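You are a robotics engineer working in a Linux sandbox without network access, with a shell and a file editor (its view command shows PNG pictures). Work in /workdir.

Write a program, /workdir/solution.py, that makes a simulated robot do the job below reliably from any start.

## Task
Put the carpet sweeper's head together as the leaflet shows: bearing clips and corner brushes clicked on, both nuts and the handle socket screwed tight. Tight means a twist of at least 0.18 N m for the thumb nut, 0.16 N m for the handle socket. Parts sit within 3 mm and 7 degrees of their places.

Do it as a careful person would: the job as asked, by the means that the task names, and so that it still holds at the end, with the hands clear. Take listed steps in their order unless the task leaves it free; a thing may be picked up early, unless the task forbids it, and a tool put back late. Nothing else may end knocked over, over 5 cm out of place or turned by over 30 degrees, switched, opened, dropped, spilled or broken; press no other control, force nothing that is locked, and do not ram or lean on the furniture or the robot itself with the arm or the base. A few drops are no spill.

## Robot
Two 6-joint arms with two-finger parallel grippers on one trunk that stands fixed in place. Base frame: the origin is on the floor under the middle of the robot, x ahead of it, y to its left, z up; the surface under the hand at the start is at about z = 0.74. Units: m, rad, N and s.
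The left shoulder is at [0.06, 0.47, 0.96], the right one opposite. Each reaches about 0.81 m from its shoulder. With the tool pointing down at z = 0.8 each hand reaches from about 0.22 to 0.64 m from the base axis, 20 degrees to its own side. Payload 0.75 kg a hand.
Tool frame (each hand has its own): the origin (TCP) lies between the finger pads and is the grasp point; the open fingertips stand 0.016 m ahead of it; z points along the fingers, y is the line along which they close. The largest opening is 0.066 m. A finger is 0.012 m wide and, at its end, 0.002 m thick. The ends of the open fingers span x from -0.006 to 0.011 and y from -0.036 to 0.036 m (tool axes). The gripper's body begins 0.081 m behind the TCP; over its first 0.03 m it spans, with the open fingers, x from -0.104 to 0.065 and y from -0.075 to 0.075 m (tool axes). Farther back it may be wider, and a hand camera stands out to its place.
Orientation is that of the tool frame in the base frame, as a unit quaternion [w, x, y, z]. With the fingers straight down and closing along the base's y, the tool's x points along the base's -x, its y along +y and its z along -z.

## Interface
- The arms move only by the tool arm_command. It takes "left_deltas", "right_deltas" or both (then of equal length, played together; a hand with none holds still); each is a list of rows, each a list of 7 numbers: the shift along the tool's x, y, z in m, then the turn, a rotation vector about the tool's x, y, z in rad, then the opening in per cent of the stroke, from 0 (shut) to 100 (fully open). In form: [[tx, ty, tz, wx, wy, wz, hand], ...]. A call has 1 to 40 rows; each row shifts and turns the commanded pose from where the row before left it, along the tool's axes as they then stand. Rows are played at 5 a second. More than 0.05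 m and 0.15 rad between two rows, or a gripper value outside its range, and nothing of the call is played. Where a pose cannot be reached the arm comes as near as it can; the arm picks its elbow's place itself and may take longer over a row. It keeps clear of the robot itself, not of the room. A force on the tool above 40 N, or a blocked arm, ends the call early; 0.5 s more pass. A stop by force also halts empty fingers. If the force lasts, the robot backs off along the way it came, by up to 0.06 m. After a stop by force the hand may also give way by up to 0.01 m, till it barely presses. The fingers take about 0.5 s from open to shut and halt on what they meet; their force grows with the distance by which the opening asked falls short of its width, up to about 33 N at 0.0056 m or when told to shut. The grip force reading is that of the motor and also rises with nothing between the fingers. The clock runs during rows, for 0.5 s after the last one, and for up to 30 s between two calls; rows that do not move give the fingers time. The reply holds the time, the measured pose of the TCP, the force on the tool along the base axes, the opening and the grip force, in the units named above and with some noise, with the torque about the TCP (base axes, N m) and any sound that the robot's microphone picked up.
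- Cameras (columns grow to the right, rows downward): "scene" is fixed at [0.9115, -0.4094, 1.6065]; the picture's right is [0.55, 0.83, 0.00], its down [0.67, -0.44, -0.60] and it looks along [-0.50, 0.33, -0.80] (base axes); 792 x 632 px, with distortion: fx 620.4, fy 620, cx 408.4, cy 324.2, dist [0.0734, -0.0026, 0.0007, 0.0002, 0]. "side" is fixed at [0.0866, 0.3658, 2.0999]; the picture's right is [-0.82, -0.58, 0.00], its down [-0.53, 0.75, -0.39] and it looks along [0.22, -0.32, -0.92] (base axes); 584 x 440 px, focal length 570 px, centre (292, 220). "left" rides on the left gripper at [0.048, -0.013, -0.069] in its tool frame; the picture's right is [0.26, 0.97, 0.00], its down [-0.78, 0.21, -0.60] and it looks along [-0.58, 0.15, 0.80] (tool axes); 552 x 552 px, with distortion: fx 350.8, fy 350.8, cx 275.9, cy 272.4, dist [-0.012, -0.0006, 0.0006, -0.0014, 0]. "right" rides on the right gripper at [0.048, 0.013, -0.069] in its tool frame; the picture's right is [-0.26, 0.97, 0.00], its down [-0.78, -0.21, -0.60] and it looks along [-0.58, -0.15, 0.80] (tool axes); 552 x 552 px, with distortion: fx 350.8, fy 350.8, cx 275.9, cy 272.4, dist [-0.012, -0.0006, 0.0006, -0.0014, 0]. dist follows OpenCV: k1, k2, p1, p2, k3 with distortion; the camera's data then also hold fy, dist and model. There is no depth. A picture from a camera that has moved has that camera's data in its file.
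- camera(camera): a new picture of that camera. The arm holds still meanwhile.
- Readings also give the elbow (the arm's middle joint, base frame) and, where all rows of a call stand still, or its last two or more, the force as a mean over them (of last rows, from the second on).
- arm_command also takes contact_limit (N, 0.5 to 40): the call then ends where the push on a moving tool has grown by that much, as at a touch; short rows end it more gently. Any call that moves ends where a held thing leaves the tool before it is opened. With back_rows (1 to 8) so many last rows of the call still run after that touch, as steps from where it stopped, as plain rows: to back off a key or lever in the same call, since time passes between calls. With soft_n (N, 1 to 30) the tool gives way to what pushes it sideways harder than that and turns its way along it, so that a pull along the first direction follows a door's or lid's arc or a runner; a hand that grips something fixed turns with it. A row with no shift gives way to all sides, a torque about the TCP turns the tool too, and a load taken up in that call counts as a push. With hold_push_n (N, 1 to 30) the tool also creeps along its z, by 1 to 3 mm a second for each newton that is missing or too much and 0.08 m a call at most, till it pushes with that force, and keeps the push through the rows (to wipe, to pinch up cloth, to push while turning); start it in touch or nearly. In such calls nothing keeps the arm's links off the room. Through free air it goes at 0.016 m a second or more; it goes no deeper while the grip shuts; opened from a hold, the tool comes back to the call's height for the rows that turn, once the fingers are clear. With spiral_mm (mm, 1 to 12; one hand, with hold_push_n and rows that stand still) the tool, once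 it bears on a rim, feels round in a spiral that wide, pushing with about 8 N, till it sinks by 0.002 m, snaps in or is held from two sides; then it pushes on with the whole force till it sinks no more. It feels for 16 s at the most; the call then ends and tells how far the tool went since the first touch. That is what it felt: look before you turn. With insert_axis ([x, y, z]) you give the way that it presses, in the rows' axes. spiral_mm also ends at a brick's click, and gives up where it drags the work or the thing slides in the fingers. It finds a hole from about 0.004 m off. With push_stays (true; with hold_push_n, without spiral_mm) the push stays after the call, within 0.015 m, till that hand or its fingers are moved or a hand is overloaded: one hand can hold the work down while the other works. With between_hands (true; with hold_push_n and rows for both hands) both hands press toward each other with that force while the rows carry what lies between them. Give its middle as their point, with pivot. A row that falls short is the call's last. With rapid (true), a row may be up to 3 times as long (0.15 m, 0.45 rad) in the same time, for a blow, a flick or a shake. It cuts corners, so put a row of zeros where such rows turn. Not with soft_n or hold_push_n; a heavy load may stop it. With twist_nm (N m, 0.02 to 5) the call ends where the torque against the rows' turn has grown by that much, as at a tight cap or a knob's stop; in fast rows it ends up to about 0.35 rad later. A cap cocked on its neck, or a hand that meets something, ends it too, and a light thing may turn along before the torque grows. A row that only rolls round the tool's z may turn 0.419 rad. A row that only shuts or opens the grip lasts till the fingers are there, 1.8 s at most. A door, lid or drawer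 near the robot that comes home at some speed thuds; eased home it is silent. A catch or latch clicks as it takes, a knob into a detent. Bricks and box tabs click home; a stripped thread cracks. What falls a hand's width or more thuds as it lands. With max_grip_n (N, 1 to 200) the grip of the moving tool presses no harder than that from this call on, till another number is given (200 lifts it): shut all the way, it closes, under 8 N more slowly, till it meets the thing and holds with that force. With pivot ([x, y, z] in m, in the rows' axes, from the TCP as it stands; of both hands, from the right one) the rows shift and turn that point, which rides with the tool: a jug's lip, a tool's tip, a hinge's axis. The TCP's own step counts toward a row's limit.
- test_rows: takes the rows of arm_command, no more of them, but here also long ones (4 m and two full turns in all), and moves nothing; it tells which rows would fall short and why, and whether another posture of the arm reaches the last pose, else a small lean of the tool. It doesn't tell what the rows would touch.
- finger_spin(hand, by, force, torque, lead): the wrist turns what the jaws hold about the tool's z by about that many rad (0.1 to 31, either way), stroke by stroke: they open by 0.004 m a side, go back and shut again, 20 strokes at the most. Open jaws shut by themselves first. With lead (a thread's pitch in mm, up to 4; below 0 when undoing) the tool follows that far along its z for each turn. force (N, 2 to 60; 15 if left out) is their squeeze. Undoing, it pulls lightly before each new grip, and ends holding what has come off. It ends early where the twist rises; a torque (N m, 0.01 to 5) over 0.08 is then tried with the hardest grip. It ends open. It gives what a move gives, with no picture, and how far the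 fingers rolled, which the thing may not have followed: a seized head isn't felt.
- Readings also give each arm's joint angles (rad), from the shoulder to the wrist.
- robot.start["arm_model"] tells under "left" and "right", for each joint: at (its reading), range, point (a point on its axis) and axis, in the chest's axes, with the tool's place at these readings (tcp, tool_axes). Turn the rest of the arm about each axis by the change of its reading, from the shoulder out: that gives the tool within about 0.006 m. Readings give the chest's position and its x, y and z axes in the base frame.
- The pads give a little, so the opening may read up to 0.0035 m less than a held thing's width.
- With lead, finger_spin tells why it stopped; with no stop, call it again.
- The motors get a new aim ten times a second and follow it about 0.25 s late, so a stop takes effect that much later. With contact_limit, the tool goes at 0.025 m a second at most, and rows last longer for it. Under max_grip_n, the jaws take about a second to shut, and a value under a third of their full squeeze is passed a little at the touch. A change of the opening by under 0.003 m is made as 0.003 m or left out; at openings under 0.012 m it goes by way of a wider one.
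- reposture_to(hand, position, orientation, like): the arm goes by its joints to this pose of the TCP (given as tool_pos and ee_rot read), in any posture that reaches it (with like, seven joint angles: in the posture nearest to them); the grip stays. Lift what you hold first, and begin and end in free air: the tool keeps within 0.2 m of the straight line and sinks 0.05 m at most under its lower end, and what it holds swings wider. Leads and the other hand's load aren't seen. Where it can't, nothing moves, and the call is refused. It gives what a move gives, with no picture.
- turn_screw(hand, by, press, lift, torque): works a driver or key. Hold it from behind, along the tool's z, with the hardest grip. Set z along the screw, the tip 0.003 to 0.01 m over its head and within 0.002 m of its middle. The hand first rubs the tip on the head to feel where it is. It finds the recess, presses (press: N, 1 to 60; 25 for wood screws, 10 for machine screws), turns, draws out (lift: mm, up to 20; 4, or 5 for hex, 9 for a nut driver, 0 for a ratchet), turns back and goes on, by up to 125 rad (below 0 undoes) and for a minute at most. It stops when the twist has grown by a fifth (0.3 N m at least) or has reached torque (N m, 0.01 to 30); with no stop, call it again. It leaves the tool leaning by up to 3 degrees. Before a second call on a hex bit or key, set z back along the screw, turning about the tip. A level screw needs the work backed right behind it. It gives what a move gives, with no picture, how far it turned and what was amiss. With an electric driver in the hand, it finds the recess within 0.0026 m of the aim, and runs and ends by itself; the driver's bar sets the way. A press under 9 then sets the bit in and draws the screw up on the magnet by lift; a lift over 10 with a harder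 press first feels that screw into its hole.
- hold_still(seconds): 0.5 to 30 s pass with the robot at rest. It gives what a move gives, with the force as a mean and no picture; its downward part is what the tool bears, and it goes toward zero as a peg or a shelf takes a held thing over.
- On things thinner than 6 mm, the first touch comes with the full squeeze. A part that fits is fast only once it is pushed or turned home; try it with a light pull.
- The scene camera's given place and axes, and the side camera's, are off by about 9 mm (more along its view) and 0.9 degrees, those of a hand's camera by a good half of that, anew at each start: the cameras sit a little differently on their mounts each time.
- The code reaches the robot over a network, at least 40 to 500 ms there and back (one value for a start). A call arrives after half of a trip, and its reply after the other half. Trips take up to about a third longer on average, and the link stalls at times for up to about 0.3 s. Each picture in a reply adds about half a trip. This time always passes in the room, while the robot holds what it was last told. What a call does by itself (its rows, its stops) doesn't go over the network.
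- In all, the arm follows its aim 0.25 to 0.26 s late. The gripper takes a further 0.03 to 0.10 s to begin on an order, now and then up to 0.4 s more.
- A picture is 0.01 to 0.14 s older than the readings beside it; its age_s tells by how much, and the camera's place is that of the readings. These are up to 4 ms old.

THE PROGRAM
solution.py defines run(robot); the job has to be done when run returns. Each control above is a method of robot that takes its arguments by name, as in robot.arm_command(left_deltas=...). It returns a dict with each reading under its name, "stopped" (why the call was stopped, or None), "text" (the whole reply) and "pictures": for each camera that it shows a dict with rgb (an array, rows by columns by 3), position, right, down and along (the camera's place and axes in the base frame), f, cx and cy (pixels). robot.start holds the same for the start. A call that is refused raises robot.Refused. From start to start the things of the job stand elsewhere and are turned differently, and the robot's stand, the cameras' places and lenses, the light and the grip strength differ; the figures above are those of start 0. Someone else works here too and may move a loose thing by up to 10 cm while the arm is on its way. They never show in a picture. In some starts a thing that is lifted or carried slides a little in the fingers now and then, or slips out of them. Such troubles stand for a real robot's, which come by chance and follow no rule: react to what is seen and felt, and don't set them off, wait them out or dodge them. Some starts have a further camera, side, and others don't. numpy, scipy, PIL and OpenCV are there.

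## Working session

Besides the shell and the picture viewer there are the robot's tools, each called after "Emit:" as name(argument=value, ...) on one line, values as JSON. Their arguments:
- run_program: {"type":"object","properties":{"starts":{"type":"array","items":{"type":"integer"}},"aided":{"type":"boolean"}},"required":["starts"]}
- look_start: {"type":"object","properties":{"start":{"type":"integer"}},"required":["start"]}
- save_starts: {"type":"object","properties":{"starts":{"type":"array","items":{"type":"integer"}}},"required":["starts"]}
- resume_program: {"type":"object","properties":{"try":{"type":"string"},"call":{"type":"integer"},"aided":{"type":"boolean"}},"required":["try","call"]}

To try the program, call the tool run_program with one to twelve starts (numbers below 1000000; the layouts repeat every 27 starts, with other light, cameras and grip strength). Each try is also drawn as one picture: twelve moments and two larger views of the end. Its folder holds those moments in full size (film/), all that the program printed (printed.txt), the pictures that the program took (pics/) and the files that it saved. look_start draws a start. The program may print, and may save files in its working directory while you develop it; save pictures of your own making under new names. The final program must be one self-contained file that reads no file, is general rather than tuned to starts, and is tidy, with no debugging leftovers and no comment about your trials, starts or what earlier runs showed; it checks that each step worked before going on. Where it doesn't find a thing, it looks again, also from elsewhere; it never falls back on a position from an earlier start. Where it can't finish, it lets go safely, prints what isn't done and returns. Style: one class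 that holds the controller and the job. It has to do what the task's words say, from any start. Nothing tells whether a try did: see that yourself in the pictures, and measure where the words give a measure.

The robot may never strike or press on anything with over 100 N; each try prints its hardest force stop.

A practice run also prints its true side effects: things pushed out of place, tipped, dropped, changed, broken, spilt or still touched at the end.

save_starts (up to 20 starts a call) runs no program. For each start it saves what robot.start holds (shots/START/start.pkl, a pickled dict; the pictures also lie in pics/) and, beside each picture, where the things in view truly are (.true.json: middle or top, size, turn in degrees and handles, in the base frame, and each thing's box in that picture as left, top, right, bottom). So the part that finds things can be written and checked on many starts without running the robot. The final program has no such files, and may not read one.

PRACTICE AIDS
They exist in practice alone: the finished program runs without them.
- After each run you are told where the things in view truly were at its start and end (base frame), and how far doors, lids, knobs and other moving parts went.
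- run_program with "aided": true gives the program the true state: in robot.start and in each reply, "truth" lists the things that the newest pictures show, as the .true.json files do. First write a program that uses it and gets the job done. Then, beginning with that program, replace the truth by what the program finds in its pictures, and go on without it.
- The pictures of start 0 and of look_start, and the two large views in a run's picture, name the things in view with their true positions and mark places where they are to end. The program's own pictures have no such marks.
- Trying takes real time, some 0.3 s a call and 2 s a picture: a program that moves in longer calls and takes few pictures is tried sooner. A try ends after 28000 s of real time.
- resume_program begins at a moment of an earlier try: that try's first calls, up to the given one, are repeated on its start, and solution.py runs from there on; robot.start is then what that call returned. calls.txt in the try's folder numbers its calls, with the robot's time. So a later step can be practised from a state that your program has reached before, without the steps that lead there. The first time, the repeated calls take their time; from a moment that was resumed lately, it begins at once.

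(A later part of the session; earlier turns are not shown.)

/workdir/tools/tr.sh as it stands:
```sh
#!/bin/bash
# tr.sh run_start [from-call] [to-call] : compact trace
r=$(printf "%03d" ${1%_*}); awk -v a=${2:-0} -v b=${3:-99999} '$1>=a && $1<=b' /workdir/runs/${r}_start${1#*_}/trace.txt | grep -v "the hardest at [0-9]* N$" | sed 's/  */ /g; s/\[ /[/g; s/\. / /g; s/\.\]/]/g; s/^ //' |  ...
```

```bash
cd /workdir; W=170 tools/tr.sh 40_210 | awk '/== step 12/{f=1} f' | head -75
```

```text
484 892 == step 12 call 484
484 892 install comb [26 0 38]
484 892 plan comb@[-145 160 23]t0 r>[26 -0 38]SEAT lean 0 0 goal tilt 0 cpu 0.0
484 892 insert comb@[-145 160 23]t0 r>[26 -0 38]SEAT
484 892 pick comb@[-145 160 23]t0 r>[26 -0 38]SEAT
488 905 see r S0.73 b0.73 f0.70 comb s0.83 [-145.1 160.2 23 ] t0 brush:0.09
489 907 shift r miss [-0.4 0.4 0.5] F [0 2 3] w21.8 
490 907 see r S0.68 b0.68 f0.74 comb s0.81 [-144.7 163.9 26 ] t1
491 909 shift r miss [-0.5 -1.3 -1 ] F [-4 -8 2] w21.8 
492 909 see r S0.71 b0.70 f0.59 comb s0.82 [-144.7 165.6 27.1] t1
493 911 shift r miss [-0.8 -0 -0.6] F [-7 -14 -0] w21.8 
494 911 see r S0.71 b0.69 f0.63 comb s0.81 [-144.7 166.8 28 ] t2
495 914 grip r 0.0 -> 6.1
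496 916 shift r miss [0.7 0.8 1.7] F [0 -2 -5] w6.1 
499 924 see r S0.60 b0.78 f0.52 comb s0.73 err [-0.7 -2.2 44.7] [-1.1 0 0 ] in hand [4.8 0.2 25.7]
500 927 shift r miss [0.8 -0.2 -0.6] F [2 1 5] w6.1 [0.8 -0.3 19.6] [-0.1 0 0.1]
501 927 see r S0.68 b0.81 f0.65 comb s0.75 err [0.5 -0.4 19.4] [-0.1 -0.3 0 ] in hand [4.9 0.2 25.6] pan:0.41
501 927 feel right comb@[26 -1 57]t0 [26 0 38] 0.0177 0.0014
503 935 see r S0.64 b0.80 f0.64 comb s0.76 err [-1.4 0.4 13.3] [6.1 0.1 0.4] in hand [1.7 0.3 24.5] pan:0.39
504 938 shift r miss [-0.1 -0.1 -0.4] F [-11 -8 1] w6.1 [-0.3 -0 19.8] [0.3 0.2 -0 ]
505 938 see r S0.58 b0.78 f0.70 comb s0.73 err [-0.5 -0.9 21.1] [0.1 0.1 0.1] in hand [2.2 0.3 24.2] pan:0.42
506 940 shift r miss [0.9 1.2 0.9] F [-3 -3 2] w6.1 [1 1.3 21.1] [0.3 -0.2 -0 ]
507 940 see r S0.67 b0.78 f0.66 comb s0.78 err [0.8 1.6 20.9] [0.5 -0.2 -0 ] in hand [2.3 0.3 24.1] pan:0.44
507 940 feel right comb@[27 2 59]t1 [26 0 38] 0.0177 0.0019
509 947 see r S0.63 b0.82 f0.64 comb s0.68 err [-1.6 0.6 13.1] [7.4 0.3 0 ] in hand [-0.8 0.3 22.6] pan:0.44
510 950 shift r miss [-0.5 0.8 0.8] F [-12 -9 1] w6.1 [-0.6 1 20.9] [0.5 0 -0.1]
511 950 see r S0.67 b0.81 f0.71 comb s0.62 err [-0.9 -0.5 20.7] [1.7 -0.1 0 ] in hand [0.5 0.3 22.7] pan:0.43
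512 952 shift r miss [0.3 -0.3 1.3] F [-13 -11 3] w6.1 [0.2 -0.1 21.4] [0.5 0 0.2]
513 952 see r S0.63 b0.82 f0.57 comb s0.69 err [0.1 -1 21.9] [1.1 0.1 0.3] in hand [1.3 0.3 22.7] pan:0.39
513 952 feel right comb@[26 -1 60]t1 [26 0 38] 0.0177 0.0024
515 960 see r S0.60 b0.82 f0.56 comb s0.69 err [1 0.7 12 ] [9.2 0.2 -0.8] in hand [-1.9 0.3 22.2] pan:0.38
515 960 TROUBLE the comb has turned in the fingers
515 960 withdraw
517 964 shift r miss [1.3 1.3 1.9] F [-2 -0 -5] w6.1 [2.3 1.9 50.4] [9.4 0.1 -0.9]
519 966 see r S0.64 b0.81 f0.74 comb s0.70 err [2.6 2.6 50.7] [9.6 -0 -0.8] in hand [-2 0.2 22.2]
519 966 put_away right comb@[29 3 88]t10
519 966 put comb@[29 3 88]t10 r>[-145 160 23]
522 975 see r S0.64 b0.59 f0.00 comb s0.71 [-147.9 161.9 50.3] t1 in hand [-0.6 0.2 24.3]
523 978 shift r miss [0.3 1.5 1.4] F [1 1 6] w6.1 
524 978 see r S0.70 b0.64 f0.00 comb s0.78 [-144.7 161 28.6] t0 in hand [-1.2 0.1 24.6]
525 981 shift r miss [0.5 2 5.6] F [-0 1 12] w6.1 
525 981 release comb@[-144 162 28]t0 r>[-145 160 23]
526 982 grip r 17.0 -> 17.0
527 984 shift r miss [0.1 -1.6 0 ] F [-1 0 -6] w17.0 
528 984 see r S0.60 b0.70 f0.00 comb s0.56 [-146.3 162.2 27.8] t1
528 984 seek
528 984 install comb [26 0 38]
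528 984 plan comb@[-146 162 28]t1 r>[26 0 38]SEAT lean 1 0 goal tilt 0 cpu 0.0
528 984 insert comb@[-146 162 28]t1 r>[26 0 38]SEAT
528 984 pick comb@[-146 162 28]t1 r>[26 0 38]SEAT
531 989 see r S0.67 b0.73 f0.71 comb s0.58 [-146.4 161.7 28 ] t1
531 989 adopt comb@[-146 162 28]t1 [-146 181 44] 
531 989 TROUBLE the comb lies otherwise than it seemed
531 989 withdraw
533 994 shift r miss [-0 0.3 2.8] F [2 3 -4] w23.0 
534 995 seek
534 995 install comb [26 0 38]
534 995 plan comb@[-146 180 44]t5 r>[26 0 38]SEAT lean 11 15 goal tilt 0 cpu 0.0
534 995 insert comb@[-146 180 44]t5 r>[26 0 38]SEAT
534 995 pick comb@[-146 180 44]t5 r>[26 0 38]SEAT
537 1003 find_board right True cpu 1.6
537 1003 see r S0.48 b0.72 f0.00 comb s0.43 [-146.5 180.5 44.4] t5
537 1003 TROUBLE the comb is not where it was
537 1003 withdraw
539 1008 seek
543 1018 see l S0.72 b0.75 f0.74 
543 1018 stock cpu 0.7 comb[-145 160 23]:1.97
543 1018 adopt comb [-145 160 23] 0.0007
543 1018 install comb [26 0 38]
543 1018 plan comb@[-145 157 22]t8 r>[26 0 38]SEAT lean 8 0 goal tilt 0 cpu 0.0
543 1018 insert comb@[-145 157 22]t8 r>[26 0 38]SEAT
543 1018 pick comb@[-145 157 22]t8 r>[26 0 38]SEAT
547 1030 see r S0.73 b0.74 f0.60 comb s0.79 [-145 156.6 21.8] t8
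548 1033 shift r miss [0 -0.2 -0.4] F [1 1 3] w23.0 
549 1033 see r S0.67 b0.74 f0.55 comb s0.67 [-145.9 156.5 22.1] t5 comb:0.40
```

```bash
cd /workdir; ls; ls runs 2>/dev/null | tail -30; wc -l src/*.py; cat solution.py | head -30
```

```text
keep
old
pics
runs
shots
solution.py
src
start0
tools
v
038_start104
038_start105
038_start106
038_start107
038_start108
038_start109
038_start110
038_start111
038_start112
038_start113
039_start102
039_start103
039_start107
039_start108
039_start109
039_start110
039_start112
039_start201
039_start202
039_start203
039_start204
039_start205
040_start204
040_start205
040_start206
040_start207
040_start208
040_start209
040_start210
040_start211
    89 src/belief.py
   149 src/detect.py
    71 src/dev.py
     9 src/devlog.py
   136 src/kin.py
   162 src/models.py
   228 src/motion.py
   138 src/plan.py
    97 src/seek.py
   156 src/shapes.py
   271 src/sight.py
   146 src/tracer.py
   175 src/vision.py
   518 src/work.py
  2345 total
import sys; sys.path.insert(0,'/workdir/src')
from tracer import *
def run(robot): session(robot,minutes=100,setbacks=7)
```

```bash
cd /workdir; cat src/work.py
```

```text
from seek import *

PITCH = 0.001
TIGHT = 0.28  # N m as read: the twist that is asked, the friction of the wrist and a margin


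class Job(Seek):
    def __init__(self, robot):
        super().__init__(robot)
        self.home = self.held = None

    def prepare(self):
        """Finds out how the cameras and the arms truly stand, where the board lies and where the parts are."""
        for hand in HANDS:
            self.anchor(hand)
        for hand in HANDS:
            self.orient(hand)
        self.reorient()
        self.seek()
        self.home = pose([0.002, 0, 0]) @ self.base.T

    def aim_at(self, hand, target, tolerance, tries=3):
        """Moves and looks till the tool stands at a target that is known the better, the more is seen."""
        for _ in range(tries):
            self.shift(hand, target(), 0.012)
            self.see(hand)
            if math.dist(self.arm[hand].T[:2, 3], target()[:2, 3]) < tolerance and abs((self.arm[hand].T - target())[2, 3]) < 0.001:
                break

    def lose(self, part, why):
        self.belief.attach(part, None)
        part.known, part.done, part.threaded = False, False, None
        self.missed_at, self.anywhere, self.anyhow = part.T[:3, 3], True, True
        raise Trouble(f'the {part.kind} {why}')

    def recognise(self, view, part):
        """Takes a part to lie in another pose nearby if the view speaks clearly for that. It is lost if nothing fits."""
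        if (part.support or 0) > 0.55 and any(math.dist(T[:3, 3], part.T[:3, 3]) < 0.005 for T in KINDS[part.kind].cradles):
            return
        search = Search(view, [body for body in self.bodies() if body is not part], True)
        rivals = search.find(part.kind, lambda P: np.linalg.norm((P - part.T[:3, 3])[..., :2], axis=-1) < part.shape.radius + 0.025, 1, 3)
        if rivals and rivals[0][0] > max(search.grade(part.kind, part.T)[0] + 0.1, 1) and view.placed:
            body = Body(part.kind, rivals[0][1], shape=part.shape)
            if not any(body.overlaps(other) for other in self.standing_parts() if other is not part):
                self.adopt(part, body.T, view)
                raise Trouble(f'the {part.kind} lies otherwise than it seemed')
        if (part.support or 1) < 0.48:
            self.lose(part, 'is not where it was')

    def pick(self, part, move):
        hand, planned, self.focus = move.hand, part.T, part
        obstacles = [body for body in self.fixed() if body is not part]
        self.opening[hand] = self.gape(hand, part.T @ move.grip, move.width, obstacles)
        self.travel(hand, self.angles(hand, self.above(hand, part.T @ move.grip, 0.035)))
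        self.recognise(self.see(hand), part)
        if part.T[:3, 2] @ planned[:3, 2] < 0:
            raise Trouble(f'the {part.kind} lies the other way round')
        self.aim_at(hand, lambda: raised(part.T @ move.grip, 0.012), 0.002, 1)
        self.aim_at(hand, lambda: part.T @ move.grip, 0.001, 2)
        if not -0.005 < self.grip(hand, 0, max_grip_n=200) - move.width < 0.003:
            self.lose(part, 'was missed')
        self.held = move.width
        self.belief.attach(part, self.arm[hand])
        self.centre(part, move.grip)
        self.rise(hand, 0.025, 0.008)
        part.clicks = 0

    def centre(self, part, grip):
        """The part lies squarely between the fingers, as in this grip, but may have slid along them."""
        held = part.local @ grip
        held = pose(held[:3, 3] * [1, 0, 1], rot(np.cross(held[:3, 1], [0, 1, 0])) @ held[:3, :3])
        part.local = held @ inv(grip)
        doubt = spread([0.0015, 0.0002, 0.0015], [0.008, 0.05, 0.012])
        self.belief.reset(part, carried(part.local) @ doubt @ carried(part.local).T)

    def release(self, part, move, parent=None):
        hand = move.hand
        obstacles = [body for body in self.fixed() if body is not part]
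        self.belief.attach(part, parent)
        self.belief.loosen(part, spread([0.001, 0.001, 0.0005], 0.015, part.T))
        self.grip(hand, self.gape(hand, self.arm[hand].T, move.width, obstacles, 0.005) or move.width + 0.004)
        self.rise(hand, 0.03, 0.006)
        self.see(hand)

    def put(self, part, move):
        hand = move.hand

        def target(height):
            return raised(move.goal, height) @ inv(part.local)

        self.travel(hand, self.angles(hand, self.above(hand, target(0.025))))
        self.see(hand)
        self.aim_at(hand, lambda: target(0.005), 0.003, 1)
        self.shift(hand, target(-0.0005), 0.003, learn=0)
        self.release(part, move)

    def over(self, part, seat, height):
        """The pose of the tool at which the part that it holds stands so high over a seat of the frame."""
        return raised(self.frame.T @ seat, height) @ inv(part.local)

    def offsets(self, part, seat):
        """How far each corner of a part stands from its place on a seat, along the frame's axes."""
        return apply(inv(self.frame.T) @ part.T - seat, part.shape.corners)

    def height(self, part, seat):
        return self.offsets(part, seat)[:, 2].max()

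    def feel(self, hand, part, seat, start, radius):
        """Lets the part down a little from a height while it circles about its line, so that it finds its way in."""
        share = np.linspace(0, 1, 30)
        spiral = radius * np.minimum(share / 0.4, (1 - share) / 0.1).clip(0, 1) * np.exp(8j * np.pi * share)
        path = [pose([p.real, p.imag, 0]) @ self.over(part, seat, start - 0.0025 * s) for p, s in zip(spiral, share)]
        self.go({hand: [self.angles(hand, T) for T in path]}, learn=0, push=5 * share)

    def lower(self, hand, part, seat, end):
        """Lets the part down to a height over its seat, bit by bit; False if it stays caught on the way."""
        radii = [0.003, 0.002]
        while (height := self.offsets(part, seat)[:, 2].mean()) > end + 0.001:
            goal = max(height - 0.006, end - 0.001)
            self.shift(hand, self.over(part, seat, goal), 0.004, learn=0, push=2)
            if self.offsets(part, seat)[:, 2].mean() > (height + goal) / 2:
                self.see(hand)
                if self.height(part, seat) < max(end + 0.002, 0.0035):
                    break
                if not radii:
                    return False
                self.feel(hand, part, seat, self.height(part, seat), radii.pop())
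        return True

    def press(self, hand, T, force):
        """Pushes straight down at T with a force that grows and fades again; gives the force that was felt."""
        q = self.angles(hand, T)
        free = self.drive({hand: [q] * 7}, learn=0, push=force * np.minimum(np.arange(1, 8) / 5, 1))
        felt = self.reply[hand + '_force'][2] if free else np.inf
        self.drive({hand: [q] * 3}, learn=0, push=[0.6 * force * free, 0.3 * force * free, 2])
        return felt

    def click(self, poses, parts):
        """Presses harder and harder with each hand in turn, till each of the parts has clicked."""
        felt = dict.fromkeys(poses, 0)
        for force, hand in itertools.product((16, 24, 31, 37, 43, 49), poses):
            if sum(part.clicks for part in parts) < len(parts) and felt[hand] < 34:
                felt[hand] = self.press(hand, poses[hand], force)
        return sum(part.clicks for part in parts) >= len(parts)

    def approach(self, part, move):
        """Carries the part to just over its seat."""
        self.travel(move.hand, self.angles(move.hand, self.above(move.hand, self.over(part, move.seat, KINDS[part.kind].entry + 0.012))))
        self.see(move.hand)

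    def hover(self, part, move):
        """Holds the part right over where it first meets its seat."""
        if part.local[2, :3] @ move.grip[:3, 2] < 0.96:
            raise Trouble(f'the {part.kind} has turned in the fingers')
        self.aim_at(move.hand, lambda: self.over(part, move.seat, KINDS[part.kind].entry + 0.003), 0.0008, 2)

    def sits(self, part, seat, high=0.0025):
        """Whether a part stands in line with a seat, and no higher over it than this. Only the roller has much play there."""
        offsets = min((self.offsets(part, seat @ turn) for turn in KINDS[part.kind].turns), key=np.linalg.norm)
        aside, (low, top) = np.abs(offsets.mean(0)[:2]).max(), np.percentile(offsets[:, 2], [0, 100])
        return aside < (0.002 if part.kind == 'roller' else 0.004) and low > -0.005 and top < high + min((top - low) / 2, 0.0015)

    def confirm(self, part, seat, high=0.0025):
        """Counts a part as done if it has clicked, or if the last picture shows it on its seat."""
        if not part.clicks:
            if (part.support or 1) < 0.42:
                self.lose(part, 'is not seen on its seat')
            if not self.sits(part, seat, high):
                raise Trouble(f'the {part.kind} does not sit right')
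        part.done = True

    def insert(self, part, move):
        hand, kind, seat = move.hand, KINDS[part.kind], move.seat
        self.pick(part, move)
        self.approach(part, move)
        for attempt in range(4):
            self.hover(part, move)
            self.belief.loosen(self.frame, spread([3e-4, 3e-4, 5e-5], [3e-4, 3e-4, 0.002]))
            if part.kind in ('comb', 'yoke'):
                self.feel(hand, part, seat, kind.entry + 0.0005, 0.0014 + 0.0005 * attempt)
                self.see(hand)
                if self.height(part, seat) > kind.entry - 0.0012:
                    continue
            if self.lower(hand, part, seat, 0.002 if part.kind in ('clip', 'brush') else 0):
                break
        else:
            raise Trouble(f'the {part.kind} does not go in')
        if part.kind == 'clip' and not self.click({hand: self.over(part, seat, 0)}, [part]):
            raise Trouble('the clip does not click')
        self.see(hand)
        self.release(part, move, self.frame)
        if part.kind == 'roller':
            self.belief.loosen(part, spread([0, 0.002, 0], 0))
            self.look_at(part.T[:3, 3], 0.2)
        self.confirm(part, seat, 0.004 if part.kind == 'brush' else 0.0025)

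    def poke(self, hand, part):
        """The best pose of the tool, from the part's middle, in which the shut fingers stand on its top; None if there is none."""
        turns = [(rz(yaw) @ ry(np.pi + lean), [0.0086, 0, 0.016] if lean < 0.1 else [-0.0014, 0, 0.015])
                 for yaw in np.radians(range(0, 360, 15)) for lean in np.radians(range(-45, 46, 15))]
        poses = np.array([pose(part.shape.high * UP, R) @ pose(np.negative(tip)) for R, tip in turns])
        costs = self.strain(hand, pose(part.T[:3, 3]) @ poses, self.base.T)
        obstacles = [body for body in self.around(hand) if body is not part]
        for i in np.argsort(costs):
            if costs[i] < np.inf and self.clearance(hand, pose(part.T[:3, 3]) @ poses[i], 0, obstacles, 0.008) >= 0.008:
                return poses[i]

    def touch(self, hand, part):
        """Sets the shut fingers down on top of a part, and gives the tool's pose there."""
        poke = self.poke(hand, part)
        if poke is None:
            raise Trouble(f'the {hand} hand does not get at the {part.kind}')
        self.focus, self.opening[hand] = part, 0
        self.travel(hand, self.angles(hand, self.above(hand, pose(part.T[:3, 3]) @ poke, 0.03)))
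        self.see(hand)
        if (part.support or 1) < 0.3:
            self.lose(part, 'is off its seat')
        self.aim_at(hand, lambda: pose(part.T[:3, 3] + 0.005 * UP) @ poke, 0.0012, 2)
        self.shift(hand, pose(part.T[:3, 3]) @ poke, 0.003, learn=0, push=3)
        return pose(part.T[:3, 3]) @ poke

    def fasten(self):
        """Clicks the corner brushes on. While one hand presses, the other keeps the frame from tipping."""
        for seat in KINDS['brush'].seats:
            self.install('brush', seat)
        brushes, tops = sorted((part for part in self.parts if part.kind == 'brush'), key=lambda part: part.T[1, 3]), {}
        for hand, part in zip(HANDS, brushes):
            for other in sorted(self.loose(), key=lambda other: part.apart(other, 0.2))[:2]:
                if self.poke(hand, part) is None:
                    self.relay(other, self.base.T, [part.T])
        for hand, part in zip(HANDS, brushes):
            tops[hand] = self.touch(hand, part)
            self.tied = True
        fast = self.click(tops, brushes)
        for hand in HANDS:
            self.rise(hand, 0.03, 0.008)
            self.see(hand)
        self.tied = False
        if not fast:
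            raise Trouble('the brushes do not click')

    def thread(self, part, move):
        """Sets a nut or the socket on its stud, with the wrist wound back, and gives it a first turn, unless it is there already."""
        hand, kind = move.hand, KINDS[part.kind]
        seat = move.seat @ pose(R=rz(self.angles(hand, self.frame.T @ move.seat @ move.grip)[5] - WOUND))
        move = move._replace(seat=seat)
        if self.sits(part, seat, kind.entry - 0.003):
            return self.engage(part, move)
        self.pick(part, move)
        self.approach(part, move)
        for attempt in range(4):
            self.hover(part, move)
            self.feel(hand, part, seat, kind.entry + 0.0005, 0.001 + 0.0006 * attempt)
            self.see(hand)
            if self.height(part, seat) < kind.entry - 0.0015:
                self.engage(part, move)
                return self.stroke(part, False)
        raise Trouble(f'the {part.kind} does not find its stud')

    def engage(self, part, move):
        """From now on the part stands on its stud, and is only turned, with the grip of this move."""
        self.belief.attach(part, self.frame)
        part.local, part.threaded, self.focus = pose(part.local[:3, 3], move.seat[:3, :3]), move, None
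        self.belief.reset(part, spread(3e-4, 0.002))

    def wrench(self, hand, part):
        """Turns what the fingers hold on by small steps, and gives the highest twist that it has borne."""
        axis, twist = pose(part.T[:3, 3]), 0
        for T in [axis @ pose(R=rz(-turn)) @ inv(axis) @ self.arm[hand].T for turn in np.arange(0.06, 0.8, 0.06)]:
            self.goal[hand] = self.angles(hand, T)
            if not self.send({hand: [self.goal[hand] + lag(hand, self.goal[hand], 0)]}):
                break
            twist = max(twist, -self.measured(hand)[:3, 2] @ self.reply[hand + '_moment'])
            if twist > 1.25 * TIGHT:
                break
        return twist

    def stroke(self, part, firm):
        """Turns a part down its thread and winds the wrist back; False if it resisted.

        A light stroke is long and quick. A firm one takes the part in the middle of the pads and ends when it is tight.
        """
        hand, grip, width = part.threaded[:3]
        if self.opening[hand]:
            if (part.support or 1) < 0.3:
                raise Trouble(f'the {part.kind} is not seen on its stud')
            self.aim_at(hand, lambda: part.T @ grip @ pose(firm * np.array([-0.0025, 0, 0.001])), 0.0012, 2)
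        self.grip(hand, 0, max_grip_n=200 if firm else 15)
        self.anchor(hand)
        if self.reply[hand + '_width'] < width - 0.004:
            raise Trouble(f'the {part.kind} was missed')
        if firm:
            free = self.wrench(hand, part) < TIGHT
        else:
            self.drive({hand: [self.goal[hand]]}, learn=0, push=3)
            free = self.roll(hand, -WOUND, twist_nm=0.12)
        part.local = raised(part.local, -PITCH * (self.arm[hand].q[5] - WOUND) / (2 * np.pi))
        self.belief.loosen(part, spread([0, 0, 3e-4], 0))
        self.grip(hand, width + 0.014)
        self.shift(hand, pose((part.T @ grip)[:3, 3] + 0.012 * UP, self.arm[hand].T[:3, :3]), learn=0)
        self.roll(hand, WOUND)
        self.see(hand)
        return free

    def screw(self, part):
        """Screws a part that is on its thread down and tight."""
        hand, grip, width, _, seat = part.threaded
        if math.dist(self.arm[hand].T[:3, 3], (part.T @ grip)[:3, 3]) > 0.02 or self.opening[hand] < width:
            self.opening[hand] = width + 0.014
            self.travel(hand, self.angles(hand, self.above(hand, part.T @ grip, 0.03)))
            self.see(hand)
            if (part.support or 1) < 0.3:
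                self.lose(part, 'is off its stud')
        free = True
        for _ in range(26):
            firm, free = not free, self.stroke(part, not free)
            if firm and not free:
                self.rise(hand, 0.03, 0.006)
                return self.confirm(part, seat, 0.0045)
        raise Trouble(f'the {part.kind} does not get tight')

    def handles(self, hand, goal):
        """The best pose and opening in which the hand can hold a cradle, both now and with the base at goal."""
        if hand == 'right':
            holds = [(T[:3, 3] * [1, 1, 0] + [0, 0, 0.012], 0, 0.031) for T in KINDS['wheel'].cradles]
        else:
            holds = [(T[:3, 3] * [1, 1, 0] + [0, side * 0.063, 0.004], np.pi / 2, 0.024) for T in KINDS['comb'].cradles for side in BOTH]
        options = [(pose(point, rz(yaw + flip) @ ry(np.pi)) @ pose([-0.0036, 0, -0.016]), width) for point, yaw, width in holds for flip in (0, np.pi)]
        poses = np.array([T for T, _ in options])
        costs = self.strain(hand, poses, self.base.T) + self.strain(hand, poses, goal) + np.abs(np.abs(poses[:, 1, 3]) - 0.26)
        for i in np.argsort(costs):
            opening = costs[i] < np.inf and self.gape(hand, *options[i], self.fixed(), 0.005)
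            if opening:
                return options[i][0], opening
        raise Trouble(f'the {hand} hand finds no hold on the board')

    def drag(self, goal):
        """Slides the board with both hands, till the base stands at goal as seen from it."""
        if math.dist(inv(self.base.T)[:2, 3], inv(goal)[:2, 3]) < 0.02:
            return
        holds = {hand: self.handles(hand, goal) for hand in HANDS}
        for hand, (T, opening) in holds.items():
            self.opening[hand] = opening
            self.travel(hand, self.angles(hand, self.above(hand, T, 0.04)))
            if not self.see(hand).placed:
                raise Trouble(f'the {hand} hand is not where it seemed')
            self.aim_at(hand, lambda: raised(T, 0.02), 0.002, 1)
            self.aim_at(hand, lambda: T, 0.0015, 1)
            self.grip(hand, 0, max_grip_n=200)
            self.tied = True
        first, table = {hand: self.measured(hand) for hand in HANDS}, inv(self.base.T) @ self.room.T
        start, end = inv(self.base.T), inv(goal)
        done = np.eye(4)
        for _ in range(3):
            rest = end @ inv(done @ start)
            far = math.dist((done @ start)[:3, 3], end[:3, 3])
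            if far < 0.003:
                break
            ends = {hand: rest @ fk(hand, self.goal[hand]) for hand in HANDS}
            paths = {hand: [ik(hand, between(fk(hand, self.goal[hand]), ends[hand], share)) for share in eased(int(far / 0.008) + 4)] for hand in HANDS}
            if not self.drive(paths, learn=0):
                break
            done = planar([first[hand][:3, 3] for hand in HANDS], [self.measured(hand)[:3, 3] for hand in HANDS])
        done = planar([first[hand][:3, 3] for hand in HANDS], [self.measured(hand)[:3, 3] for hand in HANDS])
        self.base.local = inv(done @ start)
        self.belief.loosen(self.base, 2 * self.shove())
        for hand in HANDS:
            self.anchor(hand)
        for part in self.loose():
            if on_mat(part.T[:3, 3]) < 0:
                part.local = level(self.base.T @ table) @ inv(self.room.T) @ part.T
        self.room.local = level(self.base.T @ table)
        for hand, (T, opening) in holds.items():
            self.grip(hand, opening)
        for hand in HANDS:
            self.rise(hand, 0.05, 0.008)
            self.see(hand)
        self.room.local, self.tied = level(self.base.T @ table), False
        if math.dist(inv(self.base.T)[:2, 3], end[:2, 3]) > 0.015:
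            raise Trouble('the board does not get there')

    def workplace(self):
        """The pose of the base, as seen from the board, at which the right arm reaches all seats from above."""
        board = inv(self.home)
        y = max(board[1, 3] - 0.175, -0.2)
        x = SHOULDER['right'][0] - 0.08 + math.sqrt(0.565 ** 2 - (y - SHOULDER['right'][1]) ** 2)
        return inv(pose([x, y, 0], rz(min(0, 4 * (x - 0.472)))) @ inv(level(board)) @ board)

    def tidy(self):
        """Moves the parts onto the mat that the board would shove, leave behind or carry out of reach."""
        later = self.workplace()
        for part in sorted(self.loose(), key=lambda part: -part.shape.radius):
            corners = apply(part.T, part.shape.corners)
            off = on_mat(corners).min() < -min(0.3 * part.shape.radius, 0.02) or corners[:, 2].min() < -0.002
            if KINDS[part.kind].stands and (off or self.cramped(part.T[:3, 3], later)):
                self.relay(part, later)

    def relay(self, part, later, shunned=()):
        """Puts a part down at a better place on the mat; False if there is no way."""
        move = self.plan(part, KINDS[part.kind].seats[0], later, shunned)
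        return bool(move) and self.carry(part, move)

    def carry(self, part, move):
        self.pick(part, move)
        self.put(part, move)
        return True

    def suppose(self, other, T, part, seat):
        """The plan for a part if another one lay at T."""
        lies, other.local = other.local, T
        move, other.local = self.plan(part, seat), lies
        return move

    def clear_way(self, part, seat):
        """Moves aside what keeps a part from its seat; or else slides the board back and moves the part from there."""
        for other in sorted((other for other in self.loose() if other is not part), key=lambda other: part.apart(other, 0.1)):
            move = self.suppose(other, pose([2, 0, 0]), part, seat)
            aside = move and self.plan(other, KINDS[other.kind].seats[0], self.base.T, (part.T, move.goal))
            if aside and self.suppose(other, aside.goal, part, seat):
                return self.carry(other, aside)
        self.drag(self.home)
        if not self.relay(part, self.workplace()):
            raise Trouble(f'no way to bring the {part.kind} to its seat')

    def install(self, name, seat):
        """Brings a part of this name to a seat, by way of the mat if it has to be taken anew, and fits it."""
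        for _ in range(10):
            self.drag(self.workplace())
            parts = sorted((part for part in self.parts if part.kind == name), key=lambda part: math.dist(part.T[:3, 3], seat[:3, 3]))
            if parts[0].done and math.dist(parts[0].T[:3, 3], seat[:3, 3]) < 0.01:
                return
            part = next(part for part in parts if not part.done)
            if part.threaded:
                return self.screw(part)
            if name not in ('clip', 'nut', 'socket') and self.sits(part, seat):
                self.belief.attach(part, self.frame)
                return self.confirm(part, seat)
            move = self.plan(part, seat)
            if not move:
                self.clear_way(part, seat)
            elif move.seat is None:
                self.carry(part, move)
            elif name in ('nut', 'socket'):
                self.thread(part, move)
            else:
                return self.insert(part, move)
        raise Trouble(f'the {name} does not get to its seat')

    def put_away(self, hand, part):
        """Sets down what the hand holds, wherever there is room."""
        places, fees = self.free_places(part)
        places = (places[:, None] @ KINDS[part.kind].turns).reshape(-1, 4, 4)
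        tools = places @ inv(part.local)
        costs = self.strain(hand, tools, self.base.T) + np.repeat(fees, len(KINDS[part.kind].turns)) - places[:, 2, 2] / 2
        for i in np.argsort(costs)[:200]:
            if costs[i] < np.inf and self.gape(hand, tools[i], self.held, self.fixed()):
                return self.put(part, Move(hand, inv(part.local), self.held, places[i], None))
        raise Trouble(f'no place to put the {part.kind} down')

    def withdraw(self):
        """Takes the hands clear of the work, and empties them."""
        self.tied = False
        for hand in HANDS:
            self.anchor(hand)
            part, width = self.load(hand), self.reply[hand + '_width']
            if part and width < self.held - 0.005:
                with contextlib.suppress(Trouble):
                    self.lose(part, 'has slipped out')
            if not self.load(hand) and self.opening[hand] == 0:
                self.grip(hand, min(OPEN, width + 0.008))
            if self.clearance(hand, self.arm[hand].T, self.width(hand), self.fixed(), 0.015, self.load(hand)) < 0.015:
                self.rise(hand, 0.03, 0.006)
        for hand in HANDS:
            if self.load(hand):
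                self.see(hand)
                self.put_away(hand, self.load(hand))

    def persist(self, action, *details):
        """Does a step. After a setback it takes the hands clear, finds what has gone astray and tries anew."""
        for attempt in range(8):
            try:
                if attempt:
                    self.withdraw()
                    if self.home is not None:
                        self.reorient()
                        self.seek()
                action(*details)
                return True
            except (Trouble, ValueError, self.robot.Refused) as trouble:
                print(f'Setback: {trouble}.')
                if isinstance(trouble, Missing):
                    break
        return False

    def steps(self):
        yield self.prepare,
        yield self.tidy,
        yield lambda: self.drag(self.workplace()),
        for name, kind in KINDS.items():
            for seat in kind.seats:
                yield self.install, name, seat
            if name == 'brush':
                yield self.fasten,

    def finish(self):
        """Empties the hands, slides the board back to where it lay and takes the hands clear."""
        self.parts = [part for part in self.parts if part.known]
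        self.persist(self.withdraw)
        if self.home is not None and not self.persist(self.drag, self.home):
            print('Not done: the board is not back in its place.')
        for hand in HANDS:
            self.persist(self.park, hand)

    def run(self):
        whole = all(self.persist(*step) for step in self.steps())
        left = [part.kind for part in self.parts if not part.done or part.kind in ('clip', 'brush') and not part.clicks]
        print('The sweeper is put together.' if whole else f'Not done: {", ".join(left)}.')
        self.finish()
```

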